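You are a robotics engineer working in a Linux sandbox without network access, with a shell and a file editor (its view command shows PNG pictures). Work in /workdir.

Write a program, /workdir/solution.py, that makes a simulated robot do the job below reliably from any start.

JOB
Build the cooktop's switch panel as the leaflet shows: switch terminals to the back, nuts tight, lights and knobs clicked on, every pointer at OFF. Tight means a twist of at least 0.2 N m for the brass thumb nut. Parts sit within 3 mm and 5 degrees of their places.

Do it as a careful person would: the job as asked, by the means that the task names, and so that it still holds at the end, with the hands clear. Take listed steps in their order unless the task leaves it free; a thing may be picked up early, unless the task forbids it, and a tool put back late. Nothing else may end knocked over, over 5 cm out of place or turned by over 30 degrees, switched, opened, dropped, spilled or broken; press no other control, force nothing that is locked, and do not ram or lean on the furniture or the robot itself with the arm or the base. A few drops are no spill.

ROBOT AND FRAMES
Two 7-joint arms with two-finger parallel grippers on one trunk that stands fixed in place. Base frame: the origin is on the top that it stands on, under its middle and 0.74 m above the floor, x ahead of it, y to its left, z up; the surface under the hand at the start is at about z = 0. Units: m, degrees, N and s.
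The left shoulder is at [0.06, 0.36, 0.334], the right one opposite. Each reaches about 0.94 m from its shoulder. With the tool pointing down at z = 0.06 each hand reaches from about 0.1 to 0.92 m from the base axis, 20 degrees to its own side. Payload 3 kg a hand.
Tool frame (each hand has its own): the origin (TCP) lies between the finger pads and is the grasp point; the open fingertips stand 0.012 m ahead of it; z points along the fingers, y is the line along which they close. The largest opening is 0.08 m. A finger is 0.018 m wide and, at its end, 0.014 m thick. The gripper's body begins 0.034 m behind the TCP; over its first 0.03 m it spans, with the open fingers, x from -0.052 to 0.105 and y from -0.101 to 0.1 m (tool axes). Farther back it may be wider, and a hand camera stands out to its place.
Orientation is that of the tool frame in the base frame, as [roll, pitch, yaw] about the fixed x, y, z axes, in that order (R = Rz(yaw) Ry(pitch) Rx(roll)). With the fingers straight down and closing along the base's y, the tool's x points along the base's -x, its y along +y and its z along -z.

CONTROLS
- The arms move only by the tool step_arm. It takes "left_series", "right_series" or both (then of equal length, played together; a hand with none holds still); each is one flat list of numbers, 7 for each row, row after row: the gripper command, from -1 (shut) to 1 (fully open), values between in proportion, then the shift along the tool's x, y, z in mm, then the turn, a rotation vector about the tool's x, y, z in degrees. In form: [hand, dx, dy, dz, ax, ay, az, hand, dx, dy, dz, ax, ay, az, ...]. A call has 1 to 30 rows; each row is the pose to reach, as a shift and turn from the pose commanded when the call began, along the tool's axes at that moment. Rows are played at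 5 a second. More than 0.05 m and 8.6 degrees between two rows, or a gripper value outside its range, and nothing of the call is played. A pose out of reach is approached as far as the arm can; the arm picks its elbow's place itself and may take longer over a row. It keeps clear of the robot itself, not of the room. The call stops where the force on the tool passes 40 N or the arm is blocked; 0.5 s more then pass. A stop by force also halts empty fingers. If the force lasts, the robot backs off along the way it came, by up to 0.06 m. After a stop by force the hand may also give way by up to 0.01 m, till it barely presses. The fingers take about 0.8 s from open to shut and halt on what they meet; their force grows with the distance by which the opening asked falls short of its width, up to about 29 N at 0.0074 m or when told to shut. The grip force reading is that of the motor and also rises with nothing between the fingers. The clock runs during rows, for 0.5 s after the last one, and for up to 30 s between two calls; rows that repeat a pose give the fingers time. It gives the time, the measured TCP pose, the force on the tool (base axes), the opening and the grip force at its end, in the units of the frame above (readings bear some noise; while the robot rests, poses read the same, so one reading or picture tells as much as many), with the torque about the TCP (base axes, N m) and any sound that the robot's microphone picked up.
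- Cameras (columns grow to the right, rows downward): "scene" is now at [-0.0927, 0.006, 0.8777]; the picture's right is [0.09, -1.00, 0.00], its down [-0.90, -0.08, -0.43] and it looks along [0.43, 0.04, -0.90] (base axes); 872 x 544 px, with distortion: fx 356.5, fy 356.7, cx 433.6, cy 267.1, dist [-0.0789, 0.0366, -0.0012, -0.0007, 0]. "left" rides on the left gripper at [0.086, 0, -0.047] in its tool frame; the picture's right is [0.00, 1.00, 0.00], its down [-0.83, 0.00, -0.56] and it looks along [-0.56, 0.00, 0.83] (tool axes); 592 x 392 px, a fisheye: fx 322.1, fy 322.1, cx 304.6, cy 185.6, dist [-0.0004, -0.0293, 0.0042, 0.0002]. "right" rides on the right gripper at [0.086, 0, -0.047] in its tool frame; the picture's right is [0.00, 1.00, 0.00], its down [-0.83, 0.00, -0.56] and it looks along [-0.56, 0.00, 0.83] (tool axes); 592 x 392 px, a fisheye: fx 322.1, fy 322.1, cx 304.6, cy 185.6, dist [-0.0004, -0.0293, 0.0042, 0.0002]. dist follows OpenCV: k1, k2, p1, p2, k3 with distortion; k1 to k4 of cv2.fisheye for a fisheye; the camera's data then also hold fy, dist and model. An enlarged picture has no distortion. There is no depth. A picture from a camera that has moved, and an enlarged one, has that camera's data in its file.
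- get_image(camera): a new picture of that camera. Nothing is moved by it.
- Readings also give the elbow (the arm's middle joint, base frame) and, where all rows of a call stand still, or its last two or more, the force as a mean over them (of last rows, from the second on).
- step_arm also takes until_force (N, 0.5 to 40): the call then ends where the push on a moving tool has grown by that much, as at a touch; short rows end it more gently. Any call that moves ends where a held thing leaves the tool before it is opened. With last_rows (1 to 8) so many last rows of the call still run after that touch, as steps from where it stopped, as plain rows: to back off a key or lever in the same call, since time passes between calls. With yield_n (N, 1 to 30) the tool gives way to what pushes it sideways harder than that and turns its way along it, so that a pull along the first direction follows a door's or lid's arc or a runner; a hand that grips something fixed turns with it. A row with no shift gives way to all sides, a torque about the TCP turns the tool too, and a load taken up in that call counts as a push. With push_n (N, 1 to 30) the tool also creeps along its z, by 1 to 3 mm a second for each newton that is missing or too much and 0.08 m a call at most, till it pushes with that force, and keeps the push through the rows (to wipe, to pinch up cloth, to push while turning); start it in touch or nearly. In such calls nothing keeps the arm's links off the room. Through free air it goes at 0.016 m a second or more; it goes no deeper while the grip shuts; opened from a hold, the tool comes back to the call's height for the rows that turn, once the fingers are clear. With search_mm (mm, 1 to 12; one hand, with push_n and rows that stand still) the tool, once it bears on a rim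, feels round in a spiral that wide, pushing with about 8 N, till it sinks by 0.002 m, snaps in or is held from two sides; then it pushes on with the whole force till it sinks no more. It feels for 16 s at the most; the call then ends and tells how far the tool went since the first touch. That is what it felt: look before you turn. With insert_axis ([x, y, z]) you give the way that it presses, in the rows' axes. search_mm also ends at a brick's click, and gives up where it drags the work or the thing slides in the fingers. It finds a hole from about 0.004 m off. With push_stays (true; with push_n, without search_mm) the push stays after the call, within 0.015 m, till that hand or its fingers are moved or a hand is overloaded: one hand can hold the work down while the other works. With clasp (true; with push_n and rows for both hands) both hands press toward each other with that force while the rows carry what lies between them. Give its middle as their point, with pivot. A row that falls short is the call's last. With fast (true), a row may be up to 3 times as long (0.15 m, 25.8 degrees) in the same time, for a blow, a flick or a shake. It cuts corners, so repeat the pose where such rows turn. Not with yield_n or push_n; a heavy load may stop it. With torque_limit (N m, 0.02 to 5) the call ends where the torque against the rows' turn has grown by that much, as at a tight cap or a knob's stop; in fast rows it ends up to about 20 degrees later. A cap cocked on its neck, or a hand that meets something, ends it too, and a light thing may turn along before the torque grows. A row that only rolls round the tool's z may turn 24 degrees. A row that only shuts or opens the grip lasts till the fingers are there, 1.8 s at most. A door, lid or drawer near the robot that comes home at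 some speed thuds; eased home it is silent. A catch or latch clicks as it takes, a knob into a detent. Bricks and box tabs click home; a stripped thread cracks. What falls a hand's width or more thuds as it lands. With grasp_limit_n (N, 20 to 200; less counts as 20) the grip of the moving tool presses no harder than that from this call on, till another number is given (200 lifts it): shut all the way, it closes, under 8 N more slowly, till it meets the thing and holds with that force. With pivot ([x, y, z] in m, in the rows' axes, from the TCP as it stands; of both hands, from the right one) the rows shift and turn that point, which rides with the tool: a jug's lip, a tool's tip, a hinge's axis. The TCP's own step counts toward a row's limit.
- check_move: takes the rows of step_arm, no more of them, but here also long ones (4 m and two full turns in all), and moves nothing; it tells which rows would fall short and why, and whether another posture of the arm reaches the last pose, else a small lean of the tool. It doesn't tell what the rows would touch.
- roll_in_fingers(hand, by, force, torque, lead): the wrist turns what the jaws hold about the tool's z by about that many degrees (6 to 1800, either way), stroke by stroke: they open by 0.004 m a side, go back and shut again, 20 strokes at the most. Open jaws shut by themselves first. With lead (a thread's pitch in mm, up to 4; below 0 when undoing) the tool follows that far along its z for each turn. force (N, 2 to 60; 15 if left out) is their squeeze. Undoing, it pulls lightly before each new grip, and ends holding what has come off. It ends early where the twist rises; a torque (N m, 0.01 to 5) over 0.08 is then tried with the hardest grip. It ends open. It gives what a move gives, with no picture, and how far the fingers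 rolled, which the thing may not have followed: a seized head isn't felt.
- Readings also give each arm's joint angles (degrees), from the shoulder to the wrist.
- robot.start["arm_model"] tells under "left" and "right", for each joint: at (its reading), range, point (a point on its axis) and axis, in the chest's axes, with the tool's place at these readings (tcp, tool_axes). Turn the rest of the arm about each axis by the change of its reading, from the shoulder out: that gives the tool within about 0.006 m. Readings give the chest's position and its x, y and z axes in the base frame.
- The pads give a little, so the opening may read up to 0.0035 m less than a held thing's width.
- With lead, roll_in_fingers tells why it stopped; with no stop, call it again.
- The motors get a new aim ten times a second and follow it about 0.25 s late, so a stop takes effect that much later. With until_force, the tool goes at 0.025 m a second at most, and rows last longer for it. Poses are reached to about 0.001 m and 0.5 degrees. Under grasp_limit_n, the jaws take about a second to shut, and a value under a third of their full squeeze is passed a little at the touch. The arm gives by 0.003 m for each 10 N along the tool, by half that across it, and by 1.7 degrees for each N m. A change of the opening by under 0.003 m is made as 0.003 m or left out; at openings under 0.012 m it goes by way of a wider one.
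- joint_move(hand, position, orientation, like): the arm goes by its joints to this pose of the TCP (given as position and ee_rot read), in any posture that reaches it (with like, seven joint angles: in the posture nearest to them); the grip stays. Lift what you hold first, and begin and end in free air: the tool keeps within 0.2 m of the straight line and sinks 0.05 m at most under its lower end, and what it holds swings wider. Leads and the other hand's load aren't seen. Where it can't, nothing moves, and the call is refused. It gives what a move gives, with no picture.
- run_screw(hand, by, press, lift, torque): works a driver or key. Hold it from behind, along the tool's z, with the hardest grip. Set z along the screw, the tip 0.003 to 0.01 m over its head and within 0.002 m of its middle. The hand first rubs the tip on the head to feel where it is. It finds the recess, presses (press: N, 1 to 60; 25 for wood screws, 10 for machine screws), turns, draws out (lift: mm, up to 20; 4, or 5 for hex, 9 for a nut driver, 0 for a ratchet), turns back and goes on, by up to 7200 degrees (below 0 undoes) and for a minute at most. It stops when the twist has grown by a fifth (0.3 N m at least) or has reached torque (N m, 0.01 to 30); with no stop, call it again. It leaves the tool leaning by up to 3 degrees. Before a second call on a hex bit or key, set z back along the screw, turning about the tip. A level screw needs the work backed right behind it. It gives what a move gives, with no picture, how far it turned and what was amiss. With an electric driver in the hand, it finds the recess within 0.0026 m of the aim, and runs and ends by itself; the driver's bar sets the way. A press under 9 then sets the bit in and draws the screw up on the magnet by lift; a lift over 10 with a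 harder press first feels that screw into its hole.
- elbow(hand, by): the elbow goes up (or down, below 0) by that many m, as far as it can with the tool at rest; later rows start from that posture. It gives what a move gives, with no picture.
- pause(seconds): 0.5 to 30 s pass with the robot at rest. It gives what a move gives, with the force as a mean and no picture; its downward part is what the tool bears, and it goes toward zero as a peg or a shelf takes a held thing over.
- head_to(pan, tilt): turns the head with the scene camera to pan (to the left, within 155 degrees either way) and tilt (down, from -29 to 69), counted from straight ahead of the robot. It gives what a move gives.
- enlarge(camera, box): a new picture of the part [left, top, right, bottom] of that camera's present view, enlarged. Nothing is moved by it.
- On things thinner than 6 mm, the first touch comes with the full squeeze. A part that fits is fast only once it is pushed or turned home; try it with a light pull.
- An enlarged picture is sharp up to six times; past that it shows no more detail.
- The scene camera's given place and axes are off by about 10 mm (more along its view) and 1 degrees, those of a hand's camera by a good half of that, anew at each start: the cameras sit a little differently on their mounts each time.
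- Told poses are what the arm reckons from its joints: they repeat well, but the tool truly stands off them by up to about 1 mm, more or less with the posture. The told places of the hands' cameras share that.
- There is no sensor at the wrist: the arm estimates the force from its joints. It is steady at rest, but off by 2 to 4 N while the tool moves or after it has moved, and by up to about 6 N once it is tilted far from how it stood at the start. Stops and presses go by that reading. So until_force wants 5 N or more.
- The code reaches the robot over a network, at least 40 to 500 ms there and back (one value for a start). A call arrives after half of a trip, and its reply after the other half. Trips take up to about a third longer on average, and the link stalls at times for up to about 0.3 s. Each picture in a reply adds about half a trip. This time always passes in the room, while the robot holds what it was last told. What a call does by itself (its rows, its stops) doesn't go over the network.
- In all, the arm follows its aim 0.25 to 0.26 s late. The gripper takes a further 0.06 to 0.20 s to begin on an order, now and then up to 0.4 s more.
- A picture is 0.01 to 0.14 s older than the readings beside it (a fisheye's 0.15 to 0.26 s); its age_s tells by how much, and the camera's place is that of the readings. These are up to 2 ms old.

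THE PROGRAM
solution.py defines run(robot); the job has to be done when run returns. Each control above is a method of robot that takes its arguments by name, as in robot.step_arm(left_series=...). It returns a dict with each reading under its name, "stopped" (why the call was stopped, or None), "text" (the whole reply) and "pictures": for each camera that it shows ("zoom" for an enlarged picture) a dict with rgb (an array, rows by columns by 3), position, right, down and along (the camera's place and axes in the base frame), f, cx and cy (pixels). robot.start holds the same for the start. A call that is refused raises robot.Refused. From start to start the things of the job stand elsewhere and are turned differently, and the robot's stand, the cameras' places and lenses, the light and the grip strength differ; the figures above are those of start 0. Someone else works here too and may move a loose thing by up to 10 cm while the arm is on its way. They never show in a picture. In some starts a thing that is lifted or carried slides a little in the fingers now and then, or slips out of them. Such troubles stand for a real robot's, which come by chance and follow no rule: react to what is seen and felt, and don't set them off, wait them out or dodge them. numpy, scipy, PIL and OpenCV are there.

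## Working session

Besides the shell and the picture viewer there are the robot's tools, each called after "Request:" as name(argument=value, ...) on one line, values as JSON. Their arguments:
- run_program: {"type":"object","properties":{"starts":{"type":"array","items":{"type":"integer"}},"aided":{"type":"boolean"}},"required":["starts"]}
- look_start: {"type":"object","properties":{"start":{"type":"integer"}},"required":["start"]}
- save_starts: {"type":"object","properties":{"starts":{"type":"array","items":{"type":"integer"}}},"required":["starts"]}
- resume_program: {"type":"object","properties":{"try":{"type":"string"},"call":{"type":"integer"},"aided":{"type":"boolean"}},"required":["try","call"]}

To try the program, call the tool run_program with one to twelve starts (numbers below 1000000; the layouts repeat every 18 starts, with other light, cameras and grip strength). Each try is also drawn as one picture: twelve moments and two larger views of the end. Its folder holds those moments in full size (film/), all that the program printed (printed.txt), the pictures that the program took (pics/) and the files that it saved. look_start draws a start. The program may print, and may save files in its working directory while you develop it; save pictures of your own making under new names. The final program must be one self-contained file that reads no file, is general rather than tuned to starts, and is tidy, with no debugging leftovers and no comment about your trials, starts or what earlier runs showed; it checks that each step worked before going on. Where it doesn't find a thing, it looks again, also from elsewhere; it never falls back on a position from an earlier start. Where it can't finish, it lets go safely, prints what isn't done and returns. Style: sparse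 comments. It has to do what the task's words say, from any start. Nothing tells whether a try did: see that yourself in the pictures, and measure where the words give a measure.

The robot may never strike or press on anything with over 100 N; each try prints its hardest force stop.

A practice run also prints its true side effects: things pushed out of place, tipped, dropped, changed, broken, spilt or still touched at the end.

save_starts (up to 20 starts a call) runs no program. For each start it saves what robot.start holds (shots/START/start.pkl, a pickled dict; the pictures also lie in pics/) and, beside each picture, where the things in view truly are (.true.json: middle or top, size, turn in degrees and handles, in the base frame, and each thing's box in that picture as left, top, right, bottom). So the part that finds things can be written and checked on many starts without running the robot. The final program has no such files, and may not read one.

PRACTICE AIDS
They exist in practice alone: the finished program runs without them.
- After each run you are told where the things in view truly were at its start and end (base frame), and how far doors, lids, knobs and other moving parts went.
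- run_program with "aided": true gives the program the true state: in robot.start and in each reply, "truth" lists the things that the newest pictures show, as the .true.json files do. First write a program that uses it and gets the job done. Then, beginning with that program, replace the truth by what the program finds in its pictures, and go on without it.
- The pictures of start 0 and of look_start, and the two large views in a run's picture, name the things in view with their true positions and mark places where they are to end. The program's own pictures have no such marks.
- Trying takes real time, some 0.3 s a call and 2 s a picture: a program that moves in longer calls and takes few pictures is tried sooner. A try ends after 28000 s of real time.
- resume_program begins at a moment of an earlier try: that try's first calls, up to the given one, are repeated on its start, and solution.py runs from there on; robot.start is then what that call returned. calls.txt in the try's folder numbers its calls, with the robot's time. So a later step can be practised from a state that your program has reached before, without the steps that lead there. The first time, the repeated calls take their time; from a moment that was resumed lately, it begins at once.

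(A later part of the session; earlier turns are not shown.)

```bash
cd /workdir; cat dev/core.py dev/parts.py
```

```text
"""Builds the cooktop's switch panel.

Lengths are in mm, angles in degrees, poses 4x4 matrices in the base frame.
A part's frame has x to its back, y to its left and z up.
"""
import contextlib
import functools
import itertools

import cv2
import numpy as np
from numpy.linalg import inv, norm
from scipy.optimize import least_squares
from scipy.spatial import cKDTree
from scipy.spatial.transform import Rotation


class Trouble(Exception):
    """A step did not work."""


class Refusal(Trouble):
    """A move cannot be made."""


# ---------------------------------------------------------------- geometry

def spin(axis, angle):
    a = np.radians(angle)
    k = "xyz".index(axis)
    i, j = (k + 1) % 3, (k + 2) % 3
    m = np.zeros(np.shape(a) + (3, 3))
    m[..., k, k] = 1
    m[..., i, i] = m[..., j, j] = np.cos(a)
    m[..., j, i] = np.sin(a)
    m[..., i, j] = -np.sin(a)
    return m


def pose_of(position, axes):
    pose = np.eye(4)
    pose[:3, :3], pose[:3, 3] = axes, position
    return pose


def shift(x=0.0, y=0.0, z=0.0):
    return pose_of((x, y, z), np.eye(3))


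def turn(axis, angle):
    return pose_of((0, 0, 0), spin(axis, angle))


def twist(v):
    return pose_of(v[:3], Rotation.from_rotvec(v[3:], degrees=True).as_matrix())


def untwist(pose):
    return np.r_[pose[:3, 3], Rotation.from_matrix(pose[:3, :3]).as_rotvec(degrees=True)]


def apart(a, b):
    v = untwist(inv(a) @ b)
    return norm(v[:3]), norm(v[3:])


def between(a, b, count):
    v = untwist(inv(a) @ b)
    return [a @ twist(v * (i + 1) / count) for i in range(count)]


def carry(pose, points):
    return np.asarray(points, float) @ pose[:3, :3].T + pose[:3, 3]


def heading(v):
    return np.degrees(np.arctan2(v[1], v[0]))


def lattice(xs, ys, zs, step=8):
    ticks = [np.linspace(a, b, int(np.ceil((b - a) / step)) + 1) for a, b in (xs, ys, zs)]
    return np.stack(np.meshgrid(*ticks), -1).reshape(-1, 3)


def circle(radius, z, x=0.0, y=0.0, count=24):
    a = np.linspace(0, 2 * np.pi, count, endpoint=False)
    return np.stack([x + radius * np.cos(a), y + radius * np.sin(a), z + 0 * a], 1)


def tilt(pose):
    return np.degrees(np.arccos(np.clip(pose[2, 2], -1, 1)))


def ramp(values, low, high):
    return np.clip((values - low) / (high - low), 0, 1)


def best_of(score, centre, spread, count=600, rounds=4, narrowing=0.4, enough=-np.inf):
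    """Random search for the highest score, narrowing round by round."""
    random = np.random.default_rng(0)
    for i in range(rounds):
        trials = centre + np.multiply(spread, narrowing ** i) * random.uniform(-1, 1, (count, len(centre)))
        trials[0] = centre
        values = score(trials)
        centre = trials[values.argmax()]
        if values.max() < enough:
            break
    return centre, values.max()


DOWN = np.diag([-1.0, 1, -1, 1])


# -------------------------------------------------------------------- arms

def beads(link, a, b, radius, count, guard=8):
    return [(link, *p, radius, radius + guard) for p in np.linspace(a, b, count)]


LIMITS = np.array([[-164, 164], [-99, 99], [-164, 164], [6, 174], [-164, 164], [-33, 179], [-209, 119]])
UPPER_ARM, FOREARM, WRIST = np.array([[82.5, 0, 316], [-82.5, 0, 384], [-88, 0, 207]])

# Balls that fill an arm: link, centre in the link's frame, radius, and radius as the robot's own guard sees it.
BODY = np.array(
    beads(0, (0, 0, -310), (0, 0, -200), 76, 4, 20) + beads(0, (-70, -22, -300), (-70, 22, -300), 80, 2)
    + beads(1, (0, 0, -160), (0, -70, 0), 60, 5)
    + beads(2, (0, 70, 0), (0, 0, 170), 60, 5) + beads(2, (0, 0, 0), (0, 0, 80), 60, 2)
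    + beads(3, (-82, 0, -110), (0, 55, 0), 60, 4) + beads(4, (0, -55, 0), (-82, 0, 110), 60, 4)
    + beads(5, (0, 0, -230), (0, 40, -170), 57, 2) + beads(5, (0, 75, -140), (0, 85, -50), 35, 3)
    + beads(5, (0, 30, 0), (0, 70, 0), 55, 2, 2)
    + beads(6, (0, 0, 0), (-88, 0, -30), 55, 3) + beads(6, (-88, 0, 20), (-88, 0, 65), 47, 2)
    + beads(7, (0, -60, -122), (0, 0, -122), 30, 2) + beads(7, (0, -72, -68), (0, 72, -68), 34, 5)
    + beads(7, (-40, -80, -57), (-40, 80, -57), 14, 7, -7) + beads(7, (50, 0, -85), (91, 0, -58), 17, 2)
    + beads(7, (0, -42, 0), (0, 42, 0), 13, 4, 6))


def hand_boxes(opening):
    """The hand as boxes in the tool frame: lower and upper corners, and the margin to keep."""
    y = opening / 2
    boxes = [(-9, y, -8, 9, y + 14, 12, 1.5), (-10, y + 2, -34, 10, y + 24, -8, 1),
             (-9, -y - 14, -8, 9, -y, 12, 1.5), (-10, -y - 24, -34, 10, -y - 2, -8, 1),
             (-23, -90, -50, 21, 90, -34.5, 2), (-18, -100, -50, 18, 100, -38, 2), (-52, -102, -100, 33, 102, -46, 3),
             (30, -8, -100, 80, 8, -62, 3), (75, -14, -75, 104, 14, -46, 3)]
    boxes = np.array(boxes)
    return boxes[:, :3], boxes[:, 3:6], boxes[:, 6]


def hand_height(pose, opening):
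    """How far the hand's lowest corner is over the bench."""
    low, high, _ = hand_boxes(opening)
    return pose[2, 3] + np.minimum(low * pose[2, :3], high * pose[2, :3]).sum(1).min()


class Arm:
    def __init__(self, side, reply):
        self.side = side
        self.outward = 1 if side == "left" else -1
        self.shoulder = np.array([60, 360 * self.outward, 334.3])
        self.sense = np.array([-self.outward, 1] * 3 + [-self.outward])
        self.body = BODY
        self.read(reply)
        self.aim, self.opening, self.parked, self.retreat = self.pose, 80, False, []

    def read(self, reply):
        def get(name):
            return np.array(reply[f"{self.side}_{name}"], float)

        self.joints, self.gap = get("joint angles"), get("finger_gap") * 1000
        self.pose = pose_of(get("position") * 1000,
                            Rotation.from_euler("xyz", get("ee_rot"), degrees=True).as_matrix())

    def bear(self, points):
        """Counts these points (tool frame) as part of the hand."""
        self.body = np.vstack([BODY] + [np.r_[7, p, 4, 4] for p in points])

    def links(self, joints):
        q = np.asarray(joints, float) * self.sense
        axes = [spin("z", 0 * q[..., 0])]
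        for i, axis in enumerate("zyzyzyz"):
            axes.append(axes[-1] @ spin(axis, q[..., i]))
        shoulder = self.shoulder + 0 * q[..., :3]
        elbow = shoulder + axes[3] @ UPPER_ARM
        wrist = elbow + axes[4] @ FOREARM
        origins = [shoulder] * 3 + [elbow] * 2 + [wrist] * 2 + [wrist + axes[6] @ WRIST]
        return np.stack(origins, -2), np.stack(axes, -3)

    def tool(self, joints):
        origins, axes = self.links(joints)
        return pose_of(origins[7], axes[7])

    def lowest(self, pose):
        hand = self.body[self.body[:, 0] == 7]
        return (carry(pose, hand[:, 1:4])[:, 2] - hand[:, 4]).min()

    def balls(self, joints):
        origins, axes = self.links(joints)
        link = self.body[:, 0].astype(int)
        return origins[..., link, :] + (axes[..., link, :, :] @ self.body[:, 1:4, None])[..., 0]

    def solve(self, pose):
        """All postures that reach a pose, in steps of the last joint."""
        q7 = np.arange(LIMITS[6, 0] + 3, LIMITS[6, 1] - 2, 2.5) * self.sense[6]
        r6 = pose[:3, :3] @ spin("z", -q7)
        v6 = np.einsum("nji,nj->ni", r6, self.shoulder - pose[:3, 3] + r6 @ WRIST)
        a, b = norm(UPPER_ARM), norm(FOREARM)
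        found = []
        with np.errstate(invalid="ignore"):
            q4 = np.degrees(np.arccos(((v6 ** 2).sum(1) - a * a - b * b) / (2 * a * b))
                            + np.arctan2(UPPER_ARM[0], UPPER_ARM[2]) - np.arctan2(FOREARM[0], FOREARM[2]))
            v4 = -FOREARM - spin("y", -q4) @ UPPER_ARM
            for s, t in itertools.product((1, -1), repeat=2):
                q6 = np.degrees(s * np.arccos(v4[:, 2] / np.hypot(v6[:, 0], v6[:, 2]))
                                - np.arctan2(v6[:, 0], v6[:, 2]))
                q5 = heading(v4.T) - heading(np.einsum("nij,nj->in", spin("y", q6), v6))
                r3 = r6 @ spin("y", -q6) @ spin("z", -q5) @ spin("y", -q4)
                q1, q3 = heading(t * r3[:, :, 2].T), heading(t * r3[:, 2].T * [[-1], [1], [0]])
                q = np.stack([q1, t * np.degrees(np.arccos(r3[:, 2, 2])), q3, q4, q5, q6], 1)
                found.append(np.c_[(q + 180) % 360 - 180, q7] * self.sense)
        found = np.vstack(found)
        return found[((found > LIMITS[:, 0] + 1.5) & (found < LIMITS[:, 1] - 1.5)).all(1)]


def strain(joints):
    """How awkward postures are."""
    room = np.minimum(joints - LIMITS[:, 0], LIMITS[:, 1] - joints)
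    return (np.maximum(np.array([15, 15, 15, 8, 15, 10, 20]) - room, 0).sum(1) * 3
            + abs(joints) @ [0.05, 0, 0.25, 0, 0.3, 0, 0] + np.maximum(80 - joints[:, 3], 0))


def gaps(a, a_radii, b, b_radii):
    d = (a ** 2).sum(-1)[..., :, None] + (b ** 2).sum(-1)[..., None, :] - 2 * a @ np.swapaxes(b, -1, -2)
    return (np.sqrt(np.maximum(d, 0)) - a_radii[:, None] - b_radii).min((-1, -2))


# ------------------------------------------------------------------ motion

POLE = np.array(beads(0, (0, 0, 0), (-93, 0, 880), 26, 30) + beads(0, (0, 0, 10), (0, 0, 30), 46, 2)
                + beads(0, (0, 0, 103), (68, 0, 103), 16, 5))
TRUNK = np.array(beads(0, (0, 0, 0), (0, 0, 300), 8, 12) + beads(0, (0, 0, 334), (0, 0, 334), 40, 1))
TRAVEL_FLOOR = 82


class Motion:
    """Moves the arms, clear of each other and of the known surroundings."""

    def __init__(self, robot):
        self.robot = robot
        self.arms = [Arm(side, robot.start) for side in ("left", "right")]
        self.walls = cKDTree([[0, 0, -1000]])
        self.random = np.random.default_rng(0)
        self.stopped, self.snapped, self.barred = "", False, []

    def other(self, arm):
        return self.arms[arm is self.arms[0]]

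    def call(self, control, **args):
        try:
            reply = getattr(self.robot, control)(**args)
        except self.robot.Refused as refusal:
            raise Refusal(f"{control} was refused: {refusal}") from None
        if "left_position" in reply:
            for arm in self.arms:
                arm.read(reply)
        self.stopped = reply.get("stopped") or ""
        if "left the tool" in self.stopped:
            for arm in self.arms:
                arm.aim = arm.pose
            raise Trouble("a part slipped out of the fingers")
        self.snapped |= "snap" in reply["text"].partition("heard:")[2]
        return reply

    def slack(self, arm, joints, floor=None, beside=None, reaching=False):
        """The clearance of each posture, less the margins; a reaching hand is checked elsewhere."""
        other = self.other(arm)
        at, link, radii, guard = arm.balls(joints), arm.body[:, 0], arm.body[:, 4], arm.body[:, 5]
        inner, outer, moving, hand = link <= 2, link >= 5, link >= 2, link == 7
        low, exposed = at[..., 2] - radii, moving & ~(hand & reaching)
        extra = 0 if floor is None else 8
        slack = [gaps(at[:, outer], guard[outer], at[:, inner], guard[inner]) - 2 - extra,
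                 gaps(at[:, moving], guard[moving], other.balls(other.joints if beside is None else beside),
                      other.body[:, 5]) - (2 if reaching else 36) - extra,
                 gaps(at[:, moving], radii[moving], POLE[:, 1:4], POLE[:, 4]) - 12 - extra,
                 gaps(at[:, moving], guard[moving], TRUNK[:, 1:4], TRUNK[:, 4]) - 2 - extra,
                 (self.walls.query(at[:, exposed], distance_upper_bound=130)[0] - radii[exposed]).min(1) - 14 - extra,
                 low[:, moving & ~hand].min(1) - 45]
        if floor is not None:
            slack.append(low[:, moving].min(1) - floor)
        return np.min(slack, 0)

    def postures(self, arm, poses, beside=None):
        """The cost and first posture of the easiest way to follow poses; None if there is none."""
        costs = last = None
        for pose in poses[::-1]:
            joints = arm.solve(pose)
            cost = strain(joints)
            if last is not None and len(joints):
                change = abs(joints[:, None] - last).max(2)
                cost += (costs + 0.5 * change + np.where(change > 45, np.inf, 0)).min(1)
            best = [i for i in np.argsort(cost)[:70] if np.isfinite(cost[i])]
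            if not best:
                return None
            slack = self.slack(arm, joints[best], beside=beside, reaching=pose is not poses[0])
            if slack.max() < 0:
                return None
            last, costs = joints[best][slack >= 0], (cost[best] + 2 * np.maximum(15 - slack, 0))[slack >= 0]
        costs = costs / len(poses) + 0.05 * abs(last - arm.joints).max(1)
        for way in self.barred:
            if way.arm is arm and apart(way.poses[-1], poses[-1])[0] < 40:
                alike = abs(last - way.joints) < 15
                costs += 30 * alike[:, :6].all(1) + np.where(alike.all(1), np.inf, 0)
        return (costs.min(), last[costs.argmin()]) if np.isfinite(costs.min()) else None

    def route(self, arm, goal):
        ends = np.array([arm.joints, goal])
        excused = np.minimum(self.slack(arm, ends, TRAVEL_FLOOR), 0) - 2

        def free(a, b):
            joints = np.linspace(a, b, int(abs(a - b).max() / 2.5) + 2)
            least = np.minimum((excused + 0.4 * abs(joints[:, None] - ends).max(2)).min(1), 0)
            return (self.slack(arm, joints, TRAVEL_FLOOR) >= least).all()

        if free(*ends):
            return [goal]
        trees = [[[ends[0]]], [[ends[1]]]]
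        for i in range(1500):
            via = ends[0] + self.random.choice([0, 1, self.random.random()]) * (ends[1] - ends[0])
            via += self.random.normal([0, -8, 0, -12, 0, 10, 0], 6 + i / 12)
            via = np.clip(via, LIMITS[:, 0] + 6, LIMITS[:, 1] - 6)
            if arm.tool(via)[2, 3] > 500 + i / 3 or self.slack(arm, via[None], TRAVEL_FLOOR)[0] < 10:
                continue
            joined = []
            for tree in trees:
                path = min(tree, key=lambda p: norm(p[-1] - via))
                if free(path[-1], via):
                    tree.append(path + [via])
                    joined.append(path)
            if len(joined) == 2:
                path, short = joined[0] + [via] + joined[1][::-1], [0]
                while short[-1] < len(path) - 1:
                    k = short[-1]
                    short.append(next(j for j in range(len(path) - 1, k, -1) if j == k + 1 or free(path[k], path[j])))
                return [path[k] for k in short[1:]]
        raise Refusal(f"no clear way for the {arm.side} arm")

    def swing(self, arm, goal, pose=None, depth=0):
        """One joint move, halved while it is refused or the tool would stray from the straight line."""
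        way = arm.links(np.linspace(arm.joints, goal, 21))[0][:, 7]
        stray = norm(way - np.linspace(way[0], way[-1], 21), axis=1).max()
        pose = arm.tool(goal) if pose is None else pose
        reply = None
        if depth == 3 or (stray < 130 and way[:, 2].min() > way[[0, -1], 2].min() - 30):
            angles = Rotation.from_matrix(pose[:3, :3]).as_euler("xyz", degrees=True)
< truncated lines 353-365 >
...rt(arm.pose, pose)[0] > 4:
            arm.aim = arm.pose
            raise Trouble(f"the {arm.side} arm was stopped on its way: {reply['stopped']}")

    def travel(self, arm, goal, pose=None):
        arm.parked = False
        for attempt in range(3):
            routes = [self.route(arm, goal)]
            routes += [self.route(arm, goal) for _ in range(3) if len(routes[0]) > 1]
            try:
                for via in min(routes, key=lambda route: norm(np.diff([arm.joints, *route], axis=0), axis=1).sum()):
                    self.swing(arm, via, pose if via is goal else None)
                return
            except Refusal:
                if attempt == 2 or (attempt and len(routes) == 1):
                    raise

    def series(self, arm, poses):
        rows = np.array([np.r_[arm.opening / 40 - 1, untwist(inv(arm.aim) @ pose)] for pose in poses])
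        for last, row in zip(rows[:, 4:], rows[1:, 4:]):
            if norm(row - last) > 200:
                row *= 1 - 360 / norm(row)
        return {f"{arm.side}_series": rows.ravel().tolist()}

    def reachable(self, arm, poses):
        return "fall short" not in self.call("check_move", **self.series(arm, poses))["text"]

    def glide(self, arm, *goals, speed=120, **options):
        """Straight moves through the goals; True if the last one was reached."""
        poses = [arm.aim]
        for goal in goals:
            length, angle = apart(poses[-1], goal)
            poses += between(poses[-1], goal, int(max(length * 5, angle * 15) / speed) + 1)
        for i in range(1, len(poses), 30):
            rows = poses[i:i + 30]
            reply = self.call("step_arm", **self.series(arm, rows), **options)
            length, angle = apart(arm.pose, rows[-1])
            if reply["stopped"] or length > 3 or angle > 2.5:
                arm.aim = arm.pose
                return False
            arm.aim = rows[-1]
        return True

    def grip(self, arm, opening):
        if opening != arm.opening:
            arm.opening = opening
            self.call("step_arm", **self.series(arm, [arm.aim]))

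    def withdraw(self, arm):
        """Takes the hand back the way it came, up to where it can travel."""
        points, arm.retreat = [pose[:3, 3] for pose in arm.retreat], []
        if points:
            points[0] = np.r_[arm.aim[:2, 3], max(points[0][2], arm.aim[2, 3])]
            self.glide(arm, *[pose_of(point, arm.aim[:3, :3]) for point in points], speed=100)
        if arm.lowest(arm.aim) < TRAVEL_FLOOR:
            self.glide(arm, shift(z=TRAVEL_FLOOR + 8 - arm.lowest(arm.aim)) @ arm.aim, speed=100)

    def press(self, arm, force, rows=3, **options):
        reply = self.call("step_arm", **self.series(arm, [arm.aim] * rows), push_n=force, **options)
        arm.aim = arm.pose
        return reply["text"]
from core import *


# ------------------------------------------------------------------- parts

class Solid:
    """A convex prism; without height it is a marking."""

    def __init__(self, corners, low, top, pose=np.eye(4)):
        self.corners, self.low, self.top, self.pose = np.array(corners, float), low, top, pose
        self.sides = np.roll(self.corners, -1, 0) - self.corners
        self.normals = self.sides[:, ::-1] * [1, -1] / norm(self.sides, axis=1)[:, None]

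    def moved(self, pose):
        return Solid(self.corners, self.low, self.top, pose @ self.pose)

    def rim(self, step, trim=0.0):
        """Points along the outline, and the side that each lies on."""
        lengths = norm(self.sides, axis=1)
        counts = np.clip(np.round(lengths / step), 1, 60).astype(int)
        side = np.repeat(np.arange(len(counts)), counts)
        share = np.concatenate([(np.arange(n) + 0.5) / n for n in counts])
        share = 0.5 + (share - 0.5) * np.maximum(1 - 2 * trim / lengths[side], 0)
        return self.corners[side] + share[:, None] * self.sides[side], side

    def vertices(self):
        return carry(self.pose, np.vstack([raised(self.corners, z) for z in (self.low, self.top)]))

    def cloud(self):
        rim = self.corners[::2] if len(self.corners) > 4 else np.vstack([self.corners, self.rim(9)[0]])
        middle = rim.mean(0)
        rings = np.linspace(1, 0, int(np.ptp(rim, axis=0).min() / 20) + 1, endpoint=False)
        points = [raised(middle + share * (rim - middle), self.top) for share in rings[1:]]
        points += [raised(rim, z) for z in np.linspace(self.top, self.low, int((self.top - self.low + 6) / 10) + 1)]
        return carry(self.pose, np.vstack(points))

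    def filling(self):
        points = self.cloud()
        inward = points.mean(0) - points
        return np.vstack([points + np.clip(inward, -1.5, 1.5), (points + 0.5 * inward)[::2]])

    def edges(self, eye):
        """Points on the edges that face an eye, and their directions."""
        eye = carry(inv(self.pose), eye)
        facing = ((eye[:2] - self.corners) * self.normals).sum(1) > 0
        rim, side = self.rim(2, 1.5)
        ways = raised(self.normals[side, ::-1] * [-1, 1], 0)
        points = [raised(rim, self.top)]
        if self.top - self.low > 2:
            heights = np.arange(self.low + 1.5, self.top - 1, 1.5)
            upright = [np.r_[c, z] for c in self.corners[facing != np.roll(facing, 1)] for z in heights]
            points += [raised(rim, self.low), np.reshape(upright, (-1, 3))]
            ways = np.vstack([ways, ways, np.tile([0, 0, 1], (len(upright), 1))])
        return carry(self.pose, np.vstack(points)), ways @ self.pose[:3, :3].T

    def hides(self, eye, points, grown=-0.15):
        back = inv(self.pose)
        eye, points = carry(back, eye), carry(back, points)
        normals = np.vstack([raised(self.normals, 0), [[0, 0, 1], [0, 0, -1]]])
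        limits = np.r_[(self.normals * self.corners).sum(1), self.top, -self.low] + grown
        rate = (points - eye) @ normals.T + 1e-9
        reach = (limits - normals @ eye) / rate
        enter, leave = np.where(rate < 0, reach, 0).max(1), np.where(rate > 0, reach, 1).min(1)
        return enter < np.minimum(leave, 1)


def raised(points, z):
    return np.c_[points[:, :2], np.full(len(points), z)]


def box(xs, ys, zs):
    return Solid([(xs[0], ys[0]), (xs[1], ys[0]), (xs[1], ys[1]), (xs[0], ys[1])], *zs)


def drum(radius, zs, x=0.0, y=0.0):
    return Solid(circle(radius * 1.005, 0, x, y, 32)[:, :2], *zs)


def discs(radii, z, x=0.0, y=0.0, count=12):
    return np.vstack([circle(radius, z, x, y, count) for radius in radii])


def around(xs, ys, step):
    return raised(box(xs, ys, (0, 0)).rim(step)[0], 0)


def area(xs, ys, z, step):
    return lattice(xs, ys, (z, z), step)


class Grasp:
    """The pads' lowest bumps at a pinch: a level frame whose y is the line along which the fingers close.

    fits: the part can be mounted from this grasp.
    """

    def __init__(self, pinch, width, fits, lean, offset, room, cost):
        self.pinch, self.width, self.fits, self.opening = pinch, width, fits, width + room
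        self.cost = cost + abs(lean) + 3 * abs(offset) + 2 * (16 - room)
        self.pose = pinch @ shift(offset) @ DOWN @ turn("y", lean) @ shift(5.5 * np.sign(lean), 0, -8.4)


def holds(point, width, fits, yaws, leans=(0,), offsets=(0,), cost=0):
    return [Grasp(pinch, width, fits, *how, cost) for pinch in (shift(*point) @ turn("z", yaw) for yaw in yaws)
            for how in itertools.product(leans, offsets, (16, 7))]


class Kind:
    """A sort of part as it rests, with its frame under its middle.

    looks: patches of (colour, weight, points) by which it is found; the first is the most striking.
    body: the frame by which it is mounted.
    """

    def __init__(self, name, solids, looks=(), grasps=(), symmetric=False, body=np.eye(4)):
        self.name, self.solids, self.looks, self.symmetric, self.body = name, solids, looks, symmetric, body
        self.grasps = sorted(grasps, key=lambda grasp: grasp.cost)
        self.cloud = np.vstack([solid.cloud() for solid in solids if solid.top > solid.low])
        low, high = self.cloud.min(0), self.cloud.max(0)
        self.middle, self.half, self.height = (low + high)[:2] / 2, (high - low)[:2] / 2, high[2]
        self.centre = (low + high) / 2

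    def unrest(self, pose):
        """How far a pose is tipped from the way that the part rests on the bench."""
        return abs(tilt(pose @ self.body) - 90 * (self.name == "light"))


ANY_YAW = range(0, 360, 30)
BOTH_WAYS, ACROSS = (0, 180), (90, 270)
LEANS = (0, -15, 15, -25, 30, -35, 45)
SEATS, POSTS, LAMPS = (99, 33, -33, -99), (152, -152), {"red": 66, "orange": -66}
TERMINALS = (-13.5, -4.5, 4.5, 13.5)

SWITCH = Kind(
    "switch",
    [box((-22, 22), (-20, 20), (0, 23.6)), box((-19, 19), (-17, 17), (24, 25.6)), drum(4.8, (25.6, 31)),
     drum(3, (32, 51))] + [box((22, 31), (y - 3, y + 3), (16.9, 17.7)) for y in TERMINALS],
    [("grey", 1, np.vstack([around((-16, 16), (-14, 14), 4), around((-11, 11), (-10, 10), 5)]) + [0, 0, 25.6]),
     ("solid", 1, around((-20.5, 20.5), (-18.5, 18.5), 4) + [0, 0, 24]),
     ("bench", 1.5, np.vstack([area((-25, -25), (-20, 20), 0, 5), area((-22, 22), (-23, -23), 0, 5),
                               area((-22, 22), (23, 23), 0, 5)])),
     ("brass", 0.1, np.array([(x, y, 17.7) for x in (26, 28, 30) for y in TERMINALS]))],
    holds((0, 0, 15), 40, True, BOTH_WAYS, LEANS) + holds((0, 0, 40), 6, False, ANY_YAW, LEANS)
    + holds((0, 0, 6), 44, False, ACROSS))
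PLATE = Kind(
    "plate",
    [box((-29, 29), (-170, 170), (0, 3))] + [drum(5.7, (3, 3), 0, y) for y in SEATS]
    + [drum(3.5, (3, 3), 0, y) for y in POSTS] + [drum(r, (3, 3), 17, y) for y in LAMPS.values() for r in (4.2, 9)],
    [("red", 0.3, discs([8], 3, 17, 66)), ("grey", 2, around((-25, 25), (-165, 165), 16) + [0, 0, 3]),
     ("bench", 2, around((-34, 34), (-176, 176), 16))],
    [grasp for z in (-3.5, 1.5, 4.4) for grasp in holds((0, 0, z), 58, True, ACROSS, offsets=(0, -8, 8, -16, 16))])
NUT = Kind(
    "nut", [drum(12.4, (4, 15)), drum(7, (0, 4)), drum(3.3, (15, 15))],
    [("brass", 1, discs([6.5, 10], 15)), ("bench", 1.5, discs([16], 0, count=24))],
    holds((0, 0, 7), 25, True, ANY_YAW) + holds((0, 0, 7), 25, False, ANY_YAW, LEANS[1:], (0, -5, 5)), True)
RING = Kind(
    "ring", [drum(21, (0, 8.3)), drum(5.5, (9, 9))],
    [("black", 1.5, discs([9, 14, 18.5], 9)), ("bench", 1.5, discs([24.5], 0, count=24))],
    holds((0, 0, 5.6), 42, True, ANY_YAW)
    + holds((0, 0, 6.2), 42, False, range(0, 360, 15), LEANS[1:], (0, -6, 6, -11, 11)), True)
KNOB = Kind(
    "knob", [drum(18.5, (0, 5.5)), box((-17.5, 17.5), (-5, 5), (8, 23.7)), box((4, 16), (-1.5, 1.5), (24, 24))],
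    [("grey", 0.7, discs([9, 13, 16.5], 7)), ("bench", 1.5, discs([22], 0, count=24)),
     ("red", 0.4, area((6, 14), (0, 0), 24, 2)), ("grey", 0.3, area((-14, 1), (-2.5, 2.5), 24, 5))],
    holds((0, 0, 15), 10, True, BOTH_WAYS) + holds((0, 0, 16), 10, False, BOTH_WAYS, LEANS[1:], (0, -8, 8))
    + holds((0, 0, 15), 35, False, ACROSS, LEANS) + holds((0, 0, 5), 37, False, ANY_YAW))
LIGHT = Kind(
    "light", [drum(6.5, (0, 10)), drum(4, (-13.5, 0))],
    [("lamp", 1.5, discs([1.5, 4.5], 10.5, count=8)), ("bench", 1.5, discs([10], 0))],
    holds((0, 0, 5.6), 13, True, ANY_YAW), True)
LYING = shift(5.25, 0, 6.5) @ turn("y", -90)
LYING_LIGHT = Kind(
    "light", [solid.moved(LYING) for solid in LIGHT.solids],
    [("lamp", 1, area((-3.5, 3.5), (-4, 4), 8, 3)), ("grey", 0.7, area((8, 17), (-2, 2), 7, 3)),
     ("bench", 1, around((-9, 23), (-10, 10), 4))],
    holds((0, 0, 6.5), 13, True, [180], [46]) + holds((0, 0, 6.3), 13, False, BOTH_WAYS, LEANS)
    + holds((7, 0, 5.6), 25, False, (60, 90, 120, 240, 270, 300), LEANS)
    + holds((0, 0, 6.3), 16, False, (-25, 25, 155, 205), LEANS, cost=25), True, LYING)
PANEL = Kind(
    "panel",
    [box((-36, 36), (-175, 175), (13, 14.5))] + [box((-17, 17), (y - 17, y + 17), (15.3, 15.3)) for y in SEATS]
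    + [box((-50, 50), (-194.5, 194.5), (10, 11.5))]
    + [solid for y in POSTS for solid in (drum(8.4, (14.5, 41.7), 0, y), drum(3, (41.7, 56.5), 0, y))],
    [("brown", 1, area((-12, 12), (87, 111), 15, 8)), ("brown", 1, area((-12, 12), (-45, -21), 15, 8)),
     ("grey", 2, around((-31, 31), (-170, 170), 16) + [0, 0, 14.5]),
     ("grey", 1, area((-28, 28), (168, 168), 14.5, 7)), ("grey", 1, area((-28, 28), (-168, -168), 14.5, 7)),
     ("wood", 2, around((-43, 43), (-185, 185), 16) + [0, 0, 11.5])])
HOLDER = Kind(
    "holder", [box((-18, 18), (-40, 40), (0, 20))] + [drum(5, (20, 20), 0, y) for y in (-22, 22)],
    [("hole", 1, discs([2.5], 20, 0, 22, 6)), ("hole", 1, discs([2.5], 20, 0, -22, 6)),
     ("wood", 3, around((-14, 14), (-36, 36), 8) + [0, 0, 20])])
REST = Kind("plate rest", [box((-35, 35), (y - 6, y + 6), (0, 16)) for y in (-123, 123)]
            + [box((-8, 8), (-131, 131), (0, 10))])
SHEET = turn("y", 29 - 90)
LEAFLET = Kind(
    "leaflet", [box((0, 303), (-210, 210), (-1, 0)).moved(SHEET)],
    [("grey", 2, carry(SHEET, area((5, 125), (-204, 204), 0, 30))),
     ("wood", 2, area((-5, -5), (-200, 200), 0, 15)),
     ("wood", 1, np.vstack([carry(SHEET, area((0, 30), (y, y), 0, 10)) for y in (-217, 217)]))])


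class Part:
    """fixed: it stays where it is; stray: it lies anyhow, after a fall."""

    def __init__(self, kind, pose, colour="", score=1.0, fixed=False, stray=False):
        self.kind, self.pose, self.colour, self.score, self.fixed, self.stray = kind, pose, colour, score, fixed, stray

    @property
    def spot(self):
        return self.pose[:2, 3]

    @property
    def name(self):
        return f"{self.colour} {self.kind.name}".strip()

    @property
    def solids(self):
        return [solid.moved(self.pose) for solid in self.kind.solids]

    @property
    def cloud(self):
        return carry(self.pose, self.kind.cloud)

    def pinches(self):
        """Level frames at which a stray part can be pinched, with their widths and costs."""
        for pinch, width in {g.pinch.tobytes(): (self.pose @ g.pinch, g.width) for g in self.kind.grasps}.values():
            y = pinch[:3, 1]
            if abs(y[2]) < 0.45:
                x = np.cross(y, (0, 0, 1)) / norm(y[:2])
                cost = 100 * abs(y[2]) + 5 * norm((pinch - self.pose)[:2, 3]) / np.sqrt(width)
                yield pose_of(pinch[:3, 3], np.c_[x, y, np.cross(x, y)]), width, cost
        for yaw in range(0, 360, 15):
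            pinch = shift(*self.solids[0].vertices().mean(0)) @ turn("z", yaw)
            x, y, z = carry(inv(pinch), self.cloud).T
            y = y[(abs(x) < 12) & (z > -5)]
            if np.ptp(y) < 63:
                yield pinch @ shift(0, (y.min() + y.max()) / 2), np.ptp(y), 150

    def grasps(self):
        if not self.stray:
            return self.kind.grasps
        return [Grasp(inv(self.pose) @ shift(z=lift) @ pinch, width, False, lean, 0, room, cost + 5 * lift)
                for pinch, width, cost in self.pinches()
                for lift, lean, room in itertools.product((0, 3), (*LEANS, 55), (16, 8))]
```

```bash
cd /workdir; cat dev/plan.py dev/view.py
```

```text
from parts import *


# ---------------------------------------------------------------- planning

PARKED = np.array([-75.0, -12, 0, 108, 0, 72, 0])
STOWED = np.array([-10.0, -62, 0, 132, 0, 120, 0])

# In the panel's frame: the work area, the wall and the neighbouring work places, the scrap tray.
WORK_X, WORK_Y = (-270, 440), (-600, 480)
ROOM = np.vstack([lattice((495, 495), (-1500, 1500), (0, 900), 30)]
                 + [lattice(xs, ys, zs, 30) for ys in ((680, 1500), (-1500, -680))
                    for xs, zs in (((-300, 230), (40, 40)), ((230, 230), (0, 320)), ((230, 495), (320, 320)))])
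TRAY = box((-80, 190), (485, 620), (0, 32))


class Way:
    """How an arm gets down to a pose: the posture to hover in, and the poses from there on."""

    def __init__(self, arm, cost, joints, poses):
        self.arm, self.cost, self.joints, self.poses = arm, cost, joints, poses


def cheapest(ways):
    return min((way for way in ways if way), key=lambda way: way.cost, default=None)


class Planner(Motion):
    def __init__(self, robot):
        super().__init__(robot)
        self.parts = []
        self.clutter = np.zeros((0, 3))
        self.scenery = []

    def furnish(self, panel, leaflet):
        sheet = leaflet @ SHEET
        self.walls = cKDTree(np.vstack([carry(panel, ROOM), carry(sheet, area((0, 303), (-210, 210), 0, 15))]))
        self.clutter = np.vstack([TRAY.moved(panel).cloud(), carry(sheet, area((-4, 220), (-216, 216), 6, 8))])
        self.scenery = [TRAY.moved(panel), box((-4, 303), (-214, 214), (-1, 3)).moved(sheet), drum(50, (0, 15)),
                        box((-30, 85), (-22, 22), (0, 120))]
        for arm in self.arms:
            self.scenery += [drum(78, (0, 150), *arm.shoulder[:2]), box((-160, 0), (-100, 100), (0, 90)).moved(
                shift(*arm.shoulder[:2]))]

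    def cloud(self, without=None):
        return np.vstack([self.clutter] + [part.cloud for part in self.parts if part is not without])

    def parking(self, arm, spot):
        """A rest posture, with the shoulder's housing turned aside from work nearby."""
        towards = spot[:2] - arm.shoulder[:2]
        if norm(towards) > 300:
            return arm.joints if arm.parked else PARKED
        first = np.clip(-arm.outward * heading(towards), -60, 75)
        if arm.parked and abs(arm.joints[0] - first) < 25:
            return arm.joints
        return np.r_[first, -12, PARKED[0] - first, PARKED[3:]]

    def make_room(self, arm, pose):
        """Parks the other arm for work at a pose."""
        other = self.other(arm)
        rest = self.parking(other, pose[:3, 3])
        if rest is not other.joints:
            if gaps(arm.balls(arm.joints), arm.body[:, 5], other.balls(np.linspace(other.joints, rest, 9)),
                    other.body[:, 5]).min() < 100:
                self.travel(arm, PARKED)
            self.travel(other, rest)
            other.parked = True

    def enter(self, way):
        """Takes an arm to the start of its way; a way that fails is not offered again."""
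        try:
            self.make_room(way.arm, way.poses[-1])
            self.travel(way.arm, way.joints, way.poses[0])
            if len(way.poses) > 1 and not self.reachable(way.arm, way.poses[1:]):
                raise Refusal(f"the {way.arm.side} arm would fall short")
        except Refusal:
            self.barred.append(way)
            raise

    def way_along(self, arm, poses, cost=0):
        found = self.postures(arm, poses, self.parking(self.other(arm), poses[-1][:3, 3]))
        return found and Way(arm, found[0] + cost + 20 * arm.parked, found[1], poses)

    @staticmethod
    def hand_clear(poses, opening, cloud):
        low, high, margin = hand_boxes(opening)
        if hand_height(poses[-1], opening) < 0.7:
            return False
        cloud = cloud[norm(cloud[:, :2] - poses[-1][:2, 3], axis=1) < 220]
        for a, b in zip(poses[::-1], poses[-2::-1]):
            for pose in [a] + between(a, b, 4)[:-1]:
                points = carry(inv(pose), cloud)
                points = points[(abs(points - [26, 0, -44]) < [84, 107, 60]).all(1)][:, None]
                if (norm(np.maximum(np.maximum(low - points, points - high), 0), axis=2) < margin).any():
                    return False
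        return True

    def way_to(self, arm, tool, opening, cloud, rise=30):
        """From above, or slanting in where the robot's own body is in the way."""
        if norm(tool[:3, 3] - arm.shoulder) > 960:
            return None
        lift = max(TRAVEL_FLOOR + 8 - arm.lowest(tool), rise + 10)
        outward = min((tool[:2, 3] - c for c in [a.shoulder[:2] for a in self.arms] + [np.zeros(2)]), key=norm)
        options = [(0, rise, 0)]
        if norm(outward) < 260:
            options += [(70, rise, 15)] + ([(90, 12, 30)] if tool[2, 3] < 32 else [])
        for away, near, penalty in options:
            poses = [shift(*(outward / norm(outward) * away), lift) @ tool, shift(z=near) @ tool, tool]
            way = self.hand_clear(poses, opening, cloud) and self.way_along(arm, poses, penalty)
            if way:
                return way
        return None

    def detour(self, arm, start, end, radius):
        """The corners of a line across the bench that keeps off the things on it and within easy reach."""
        things = cKDTree(self.cloud()[:, :2])

        def corners(vias):
            return np.stack(np.broadcast_arrays(start, vias[..., :2], vias[..., 2:], end), -2)

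        def score(vias):
            legs = np.diff(corners(vias), axis=1)
            points = corners(vias)[:, :3, None] + np.linspace(0.03, 0.97, 16)[:, None] * legs[:, :, None]
            own, other = (norm(points - a.shoulder[:2], axis=-1) for a in (arm, self.other(arm)))
            awkward = ramp(abs(own - 540), 220, 270) + ramp(np.minimum(other - 50, norm(points, axis=-1)), 210, 150)
            risk = ramp(things.query(points)[0], radius + 30, radius - 10) + 2 * awkward
            return -(norm(legs, axis=2) * (1 + 6 * risk.mean(2))).sum(1)

        return corners(best_of(score, np.r_[2 * start + end, start + 2 * end] / 3, 220, 400)[0])

    def skim(self, arm, corners, end, yaw, floor):
        """Poses along a line, with the tool turning to its end pose, just clear of a floor and what stands on it."""
        lengths = np.r_[0, np.cumsum(norm(np.diff(corners, axis=0), axis=1) + 1e-6)]
        lean = untwist(inv(arm.aim) @ turn("z", -yaw) @ end) * [0, 0, 0, 1, 1, 1]
        shares = np.linspace(0, 1, int(max(lengths[-1] / 16, np.hypot(yaw, norm(lean)) / 6)) + 2)
        spots = np.stack([np.interp(shares * lengths[-1], lengths, c) for c in corners.T], 1)
        poses = [pose_of((*spot, 0), spin("z", share * yaw) @ (arm.aim @ twist(share * lean))[:3, :3])
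                 for spot, share in zip(spots, shares)]
        hand, cloud = arm.body[arm.body[:, 0] == 7], self.cloud()
        cloud, heights = cloud[cloud[:, 2] > floor], []
        for pose in poses:
            at = carry(pose, hand[:, 1:4])
            below = norm(at[:, None, :2] - cloud[:, :2], axis=2) < hand[:, 4:5] + 18
            heights.append((np.where(below, cloud[:, 2], floor).max(1) + hand[:, 4] + 8 - at[:, 2]).max())
        heights[0], heights[-1] = max(heights[0], arm.aim[2, 3]), max(heights[-1], end[2, 3])
        heights = (heights - lengths[-1] * abs(shares[:, None] - shares)).max(1)
        return [shift(z=height) @ pose for height, pose in zip(heights, poses)]

    def low_line(self, way, radius, floor):
        """Poses that take a load low and level to the lower part of its way; None if the arm cannot follow any."""
        arm, end = way.arm, way.poses[1]
        yaw = (heading(end[:3, 1]) - heading(arm.aim[:3, 1]) + 180) % 360 - 180
        ends = np.array([arm.aim[:2, 3], end[:2, 3]])
        for corners, yaw in itertools.product((self.detour(arm, *ends, radius), ends), (yaw, yaw - 360 * np.sign(yaw))):
            line = self.skim(arm, corners, end, yaw, floor)
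            probes = line[:-1:len(line) // 22 + 1] + line[-1:]
            if (max(pose[2, 3] for pose in line) < max(arm.aim[2, 3], way.poses[0][2, 3]) + 30
                    and self.hand_clear([line[-1], end], arm.gap, self.cloud())
                    and self.reachable(arm, probes + way.poses[1:] + way.poses[1::-1])):
                return line
        return None
from plan import *


# ---------------------------------------------------------------- pictures

class View:
    """A picture and the camera that took it; screens are solids in the way."""

    def __init__(self, picture, screens=()):
        self.rgb, self.screens = picture["rgb"], list(screens)
        self.size = np.array(self.rgb.shape[1::-1])
        self.focus = np.array([picture["f"], picture.get("fy", picture["f"])])
        self.centre = np.array([picture["cx"], picture["cy"]])
        self.model, self.dist = picture.get("model"), picture.get("dist")
        axes = Rotation.from_matrix(np.stack([picture[k] for k in ("right", "down", "along")], 1)).as_matrix()
        self.told = self.pose = pose_of(np.array(picture["position"]) * 1000, axes)
        self.smooth = cv2.GaussianBlur(self.rgb.astype(np.float32), (0, 0), 0.9)

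    def project(self, points, pose=None):
        p = carry(inv(self.pose if pose is None else pose), points)
        x = p[..., :2] / np.maximum(p[..., 2:], 1)
        if self.model == "fisheye":
            r = norm(x, axis=-1, keepdims=True) + 1e-9
            t = np.arctan(r)
            x = x / r * t * np.polyval([*self.dist[::-1], 1], t * t)
        elif self.model == "radial":
            x = x * np.polyval([self.dist[1], self.dist[0], 1], (x * x).sum(-1, keepdims=True))
        return x * self.focus + self.centre

    def shows(self, pixels, margin=2):
        return ((pixels > margin) & (pixels < self.size - 1 - margin)).all(-1)

    def hidden(self, points):
        return np.any([np.zeros(len(points))] + [s.hides(self.pose[:3, 3], points, 1) for s in self.screens], 0)

    def sample(self, image, points):
        """An image's values at a table of points; NaN outside it."""
        pixels = self.project(points).astype(np.float32)
        return cv2.remap(image, pixels, None, cv2.INTER_LINEAR, borderValue=np.nan)

    def silhouette(self, solids):
        mask = np.zeros(self.size[::-1], np.uint8)
        for points in (carry(inv(self.pose), solid.vertices()) for solid in solids):
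            ahead, behind = points[points[:, 2] > 20], points[points[:, 2] <= 20][:, None]
            cuts = ahead + (behind - ahead) * (ahead[:, 2:] - 20) / (ahead - behind)[..., 2:]
            if len(ahead):
                pixels = self.project(np.vstack([ahead, *cuts]), np.eye(4))
                cv2.fillConvexPoly(mask, cv2.convexHull(pixels.astype(np.int32)), 1)
        return cv2.dilate(mask, np.ones((9, 9))) > 0

    def explained(self, evidence, solids):
        """How much of the evidence at and next to some solids they cover."""
        covered = self.silhouette(solids)
        near = cv2.distanceTransform(np.uint8(~covered), cv2.DIST_L2, 3) < 0.4 * np.sqrt(covered.sum())
        return (evidence[covered].clip(0).sum() + 1) / (evidence[near].clip(0).sum() + 2)

    def colours(self):
        """How much each pixel is of each colour, judged against the bench's wood."""
        red, green, blue = np.log(self.smooth + 6).transpose(2, 0, 1)
        a, b = red - green, green - blue
        woody = (a > 0.12) & (a < 0.45) & (b > 0.3) & (b < 0.85)
        a0, b0 = (float(np.median(np.r_[c[woody], [usual] * 3000])) for c, usual in ((a, 0.27), (b, 0.55)))
        a, b = a - a0, b - b0
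        wood = ramp(np.hypot((a - 0.3 * b) / 0.12, b / 0.33), 1.3, 0.7)
        small = cv2.resize(np.dstack([wood * green, wood + 1e-4]), None, fx=0.1, fy=0.1, interpolation=cv2.INTER_AREA)
        small = cv2.GaussianBlur(small, (0, 0), 5)
        light = green - cv2.resize(small[..., 0] / small[..., 1], tuple(self.size))
        red = ramp(a - 0.45 * b, 0.15, 0.4)
        grey = ramp(b, -0.15, -0.35) * (1 - red)
        brass = ramp(b, 0.15, 0.42)
        dark = ramp(light, -0.35, -0.75)
        lamp = np.maximum(ramp(a - 0.45 * b, 0.4, 0.7), brass * ramp(a, 0.15, 0.3))
        return {"wood": wood, "solid": 1 - wood, "grey": grey * ramp(light, -1.1, -0.7), "red": red, "lamp": lamp,
                "brass": brass * ramp(a, 0.35, 0.2), "brown": ramp(a - 0.45 * b, 0.1, 0.22),
                "black": (0.5 + 0.5 * dark) * ramp(b, -0.1, -0.3) * (1 - red), "hole": np.maximum(dark, lamp)}

    def share(self, colour, points):
        return np.nan_to_num(self.sample(self.colours[colour], points[None])).mean()

    def tint(self, points):
        """The typical colour at points, as logarithms."""
        pixels = np.clip(self.project(points), 0, self.size - 1).astype(int)
        return np.log(np.median(self.smooth[pixels[:, 1], pixels[:, 0]], 0) + 6)

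    def likeness(self, kind, places, z):
        """How well places (x, y, yaw) of a kind of part match the picture."""
        axes, origins = spin("z", places[:, 2]).transpose(0, 2, 1), raised(places, z)[:, None]
        score = 1
        for colour, weight, points in kind.looks:
            points = points @ axes + origins
            if colour == "bench":
                top = points + [0, 0, min(kind.height, 24)]
                values = np.fmax(self.sample(self.colours["wood"], points), self.sample(self.colours["wood"], top))
            else:
                values = self.sample(self.colours[colour], points)
            seen = np.maximum(np.isfinite(values).sum(1), 0.6 * values.shape[1])
            score = score * (0.02 + 0.98 * np.nansum(values, 1) / seen) ** weight
        return score

    def find(self, kind, xs, ys, z=0.0):
        """The likely poses of a kind of part within a part of the bench, with their scores."""
        colour, _, key = kind.looks[0]
        middle = key.mean(0)
        radius = norm(key - middle, axis=1).max() + 2
        grid = np.stack(np.meshgrid(np.arange(*xs, 2.0), np.arange(*ys, 2.0), [z + middle[2]]), -1)[:, :, 0]
        plan = np.nan_to_num(self.sample(self.colours[colour], grid))
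        blobs = cv2.GaussianBlur(plan, (0, 0), radius / 3.2) - cv2.GaussianBlur(plan, (0, 0), radius)
        peaks = (blobs > 0.05) & (blobs == cv2.dilate(blobs, np.ones((7, 7))))
        found = []
        for peak in grid[peaks][np.argsort(-blobs[peaks])[:25]]:
            def places(trials):
                return np.c_[trials[:, :2] - (spin("z", trials[:, 2]) @ middle)[:, :2], trials[:, 2]]

            best, score = best_of(lambda trials: self.likeness(kind, places(trials), z), raised(peak[None], 0)[0],
                                  (radius / 3 + 1, radius / 3 + 1, 180), enough=0.08)
            x, y, yaw = places(best[None])[0]
            if not self.hidden(peak[None])[0]:
                found.append((score, shift(x, y, z) @ turn("z", yaw)))
        return sorted(found, key=lambda hit: -hit[0])

    def outline(self, kind, pose):
        """The visible edges of a part: points in its frame, their pixels, normals and pixels per mm."""
        eye = carry(inv(pose), self.pose[:3, 3])
        points, ways = (np.vstack(e) for e in zip(*(solid.edges(eye) for solid in kind.solids)))
        world = carry(pose, points)
        pixels = self.project(world)
        along = self.project(carry(pose, points + 0.1 * ways)) - pixels
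        seen = self.shows(pixels, 6) & ~self.hidden(world)
        for solid in kind.solids:
            seen &= ~solid.hides(eye, points)
        normals = along[:, ::-1] * [1, -1] / (norm(along, axis=1)[:, None] + 1e-9)
        scale = self.focus[0] / carry(inv(self.pose), world)[:, 2]
        return points[seen], pixels[seen], normals[seen], scale[seen]

    def contrast(self, pixels, normals, steps, count):
        """The strength of an edge at so many steps to each side of each pixel."""
        across = np.arange(-count - 2, count + 3)[:, None] * (normals * steps[:, None])[:, None]
        values = cv2.remap(self.smooth, (pixels[:, None] + across).astype(np.float32), None, cv2.INTER_LINEAR,
                           borderMode=cv2.BORDER_REPLICATE)
        change = values[:, 4:] - values[:, :-4]
        return norm(change - 0.6 * change.mean(2, keepdims=True), axis=2)

    def trace(self, kind, pose, reach=0.6):
        """The picture's edges next to a part's: its points, the pixels found, normals, weights and share found."""
        points, pixels, normals, scale = self.outline(kind, pose)
        if len(points) < 12:
            return points, pixels, normals, 0 * scale, 0.0
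        steps = np.maximum(scale * reach / 6, 0.4)
        strength = self.contrast(pixels, normals, steps, 6)
        peak, top = strength.argmax(1), strength.max(1)
        mass = np.maximum(strength - 0.6 * top[:, None], 0) * (abs(np.arange(13) - peak[:, None]) < 4) + 1e-9
        offsets = mass @ np.arange(-6, 7) / mass.sum(1)
        good = (abs(peak - 6) < 6) & (top > 4)
        found = pixels + (offsets * steps)[:, None] * normals
        return points, found, normals, good / (steps * 6), np.mean(good & (abs(offsets) < 3.5))

    def misfit(self, traced, pose, camera=None):
        points, found, normals, weights, _ = traced
        return ((self.project(carry(pose, points), camera) - found) * normals).sum(1) * weights

    def profiles(self, kind, pose, nudged, spread):
        """A function that tells how much edge the outline meets after small moves; nudged: the poses after 0.01."""
        points, pixels, normals, scale = self.outline(kind, pose)
        if len(points) < 12:
            return lambda trials: np.zeros((len(trials), 1))
        rates = np.array([((self.project(carry(p, points)) - pixels) * normals).sum(1) * 100 for p in nudged])
        steps = np.maximum(scale * 0.12, 0.5)
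        count = int(min(np.max(abs(rates).sum(0) * spread / steps), 150)) + 8
        strength = self.contrast(pixels, normals, steps, count)
        strength = cv2.GaussianBlur(strength / (strength + 12), (0, 1), 1 + count / 20)
        return lambda trials: strength[np.arange(len(points)),
                                       np.clip(np.round(trials @ rates / steps).astype(int) + count, 0, 2 * count)]


def fit(views, kind, pose, freedom, frame=None):
    """Moves a pose, within a twist about frame, till the part's edges match; gives the share that do."""
    freedom = np.array(freedom, float)
    frame = pose if frame is None else frame

    def moved(v):
        return frame @ twist(v * freedom) @ inv(frame) @ pose

    def misfit(v):
        return np.concatenate([0.3 * v] + [view.misfit(traced, moved(v)) for view, traced in zip(views, traces)])

    v = np.zeros(6)
    for spread in (1, 0.3):
        profiles = [view.profiles(kind, moved(v), [moved(v + 0.01 * e) for e in np.eye(6)], spread) for view in views]
        v = v + best_of(lambda trials: sum(profile(trials).mean(1) for profile in profiles), np.zeros(6),
                        spread * (freedom > 0), 2500)[0]
    for _ in range(2):
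        traces = [view.trace(kind, moved(v)) for view in views]
        v = least_squares(misfit, v, loss="cauchy", f_scale=0.3).x
    return moved(v), np.mean([view.trace(kind, moved(v))[4] for view in views])
```

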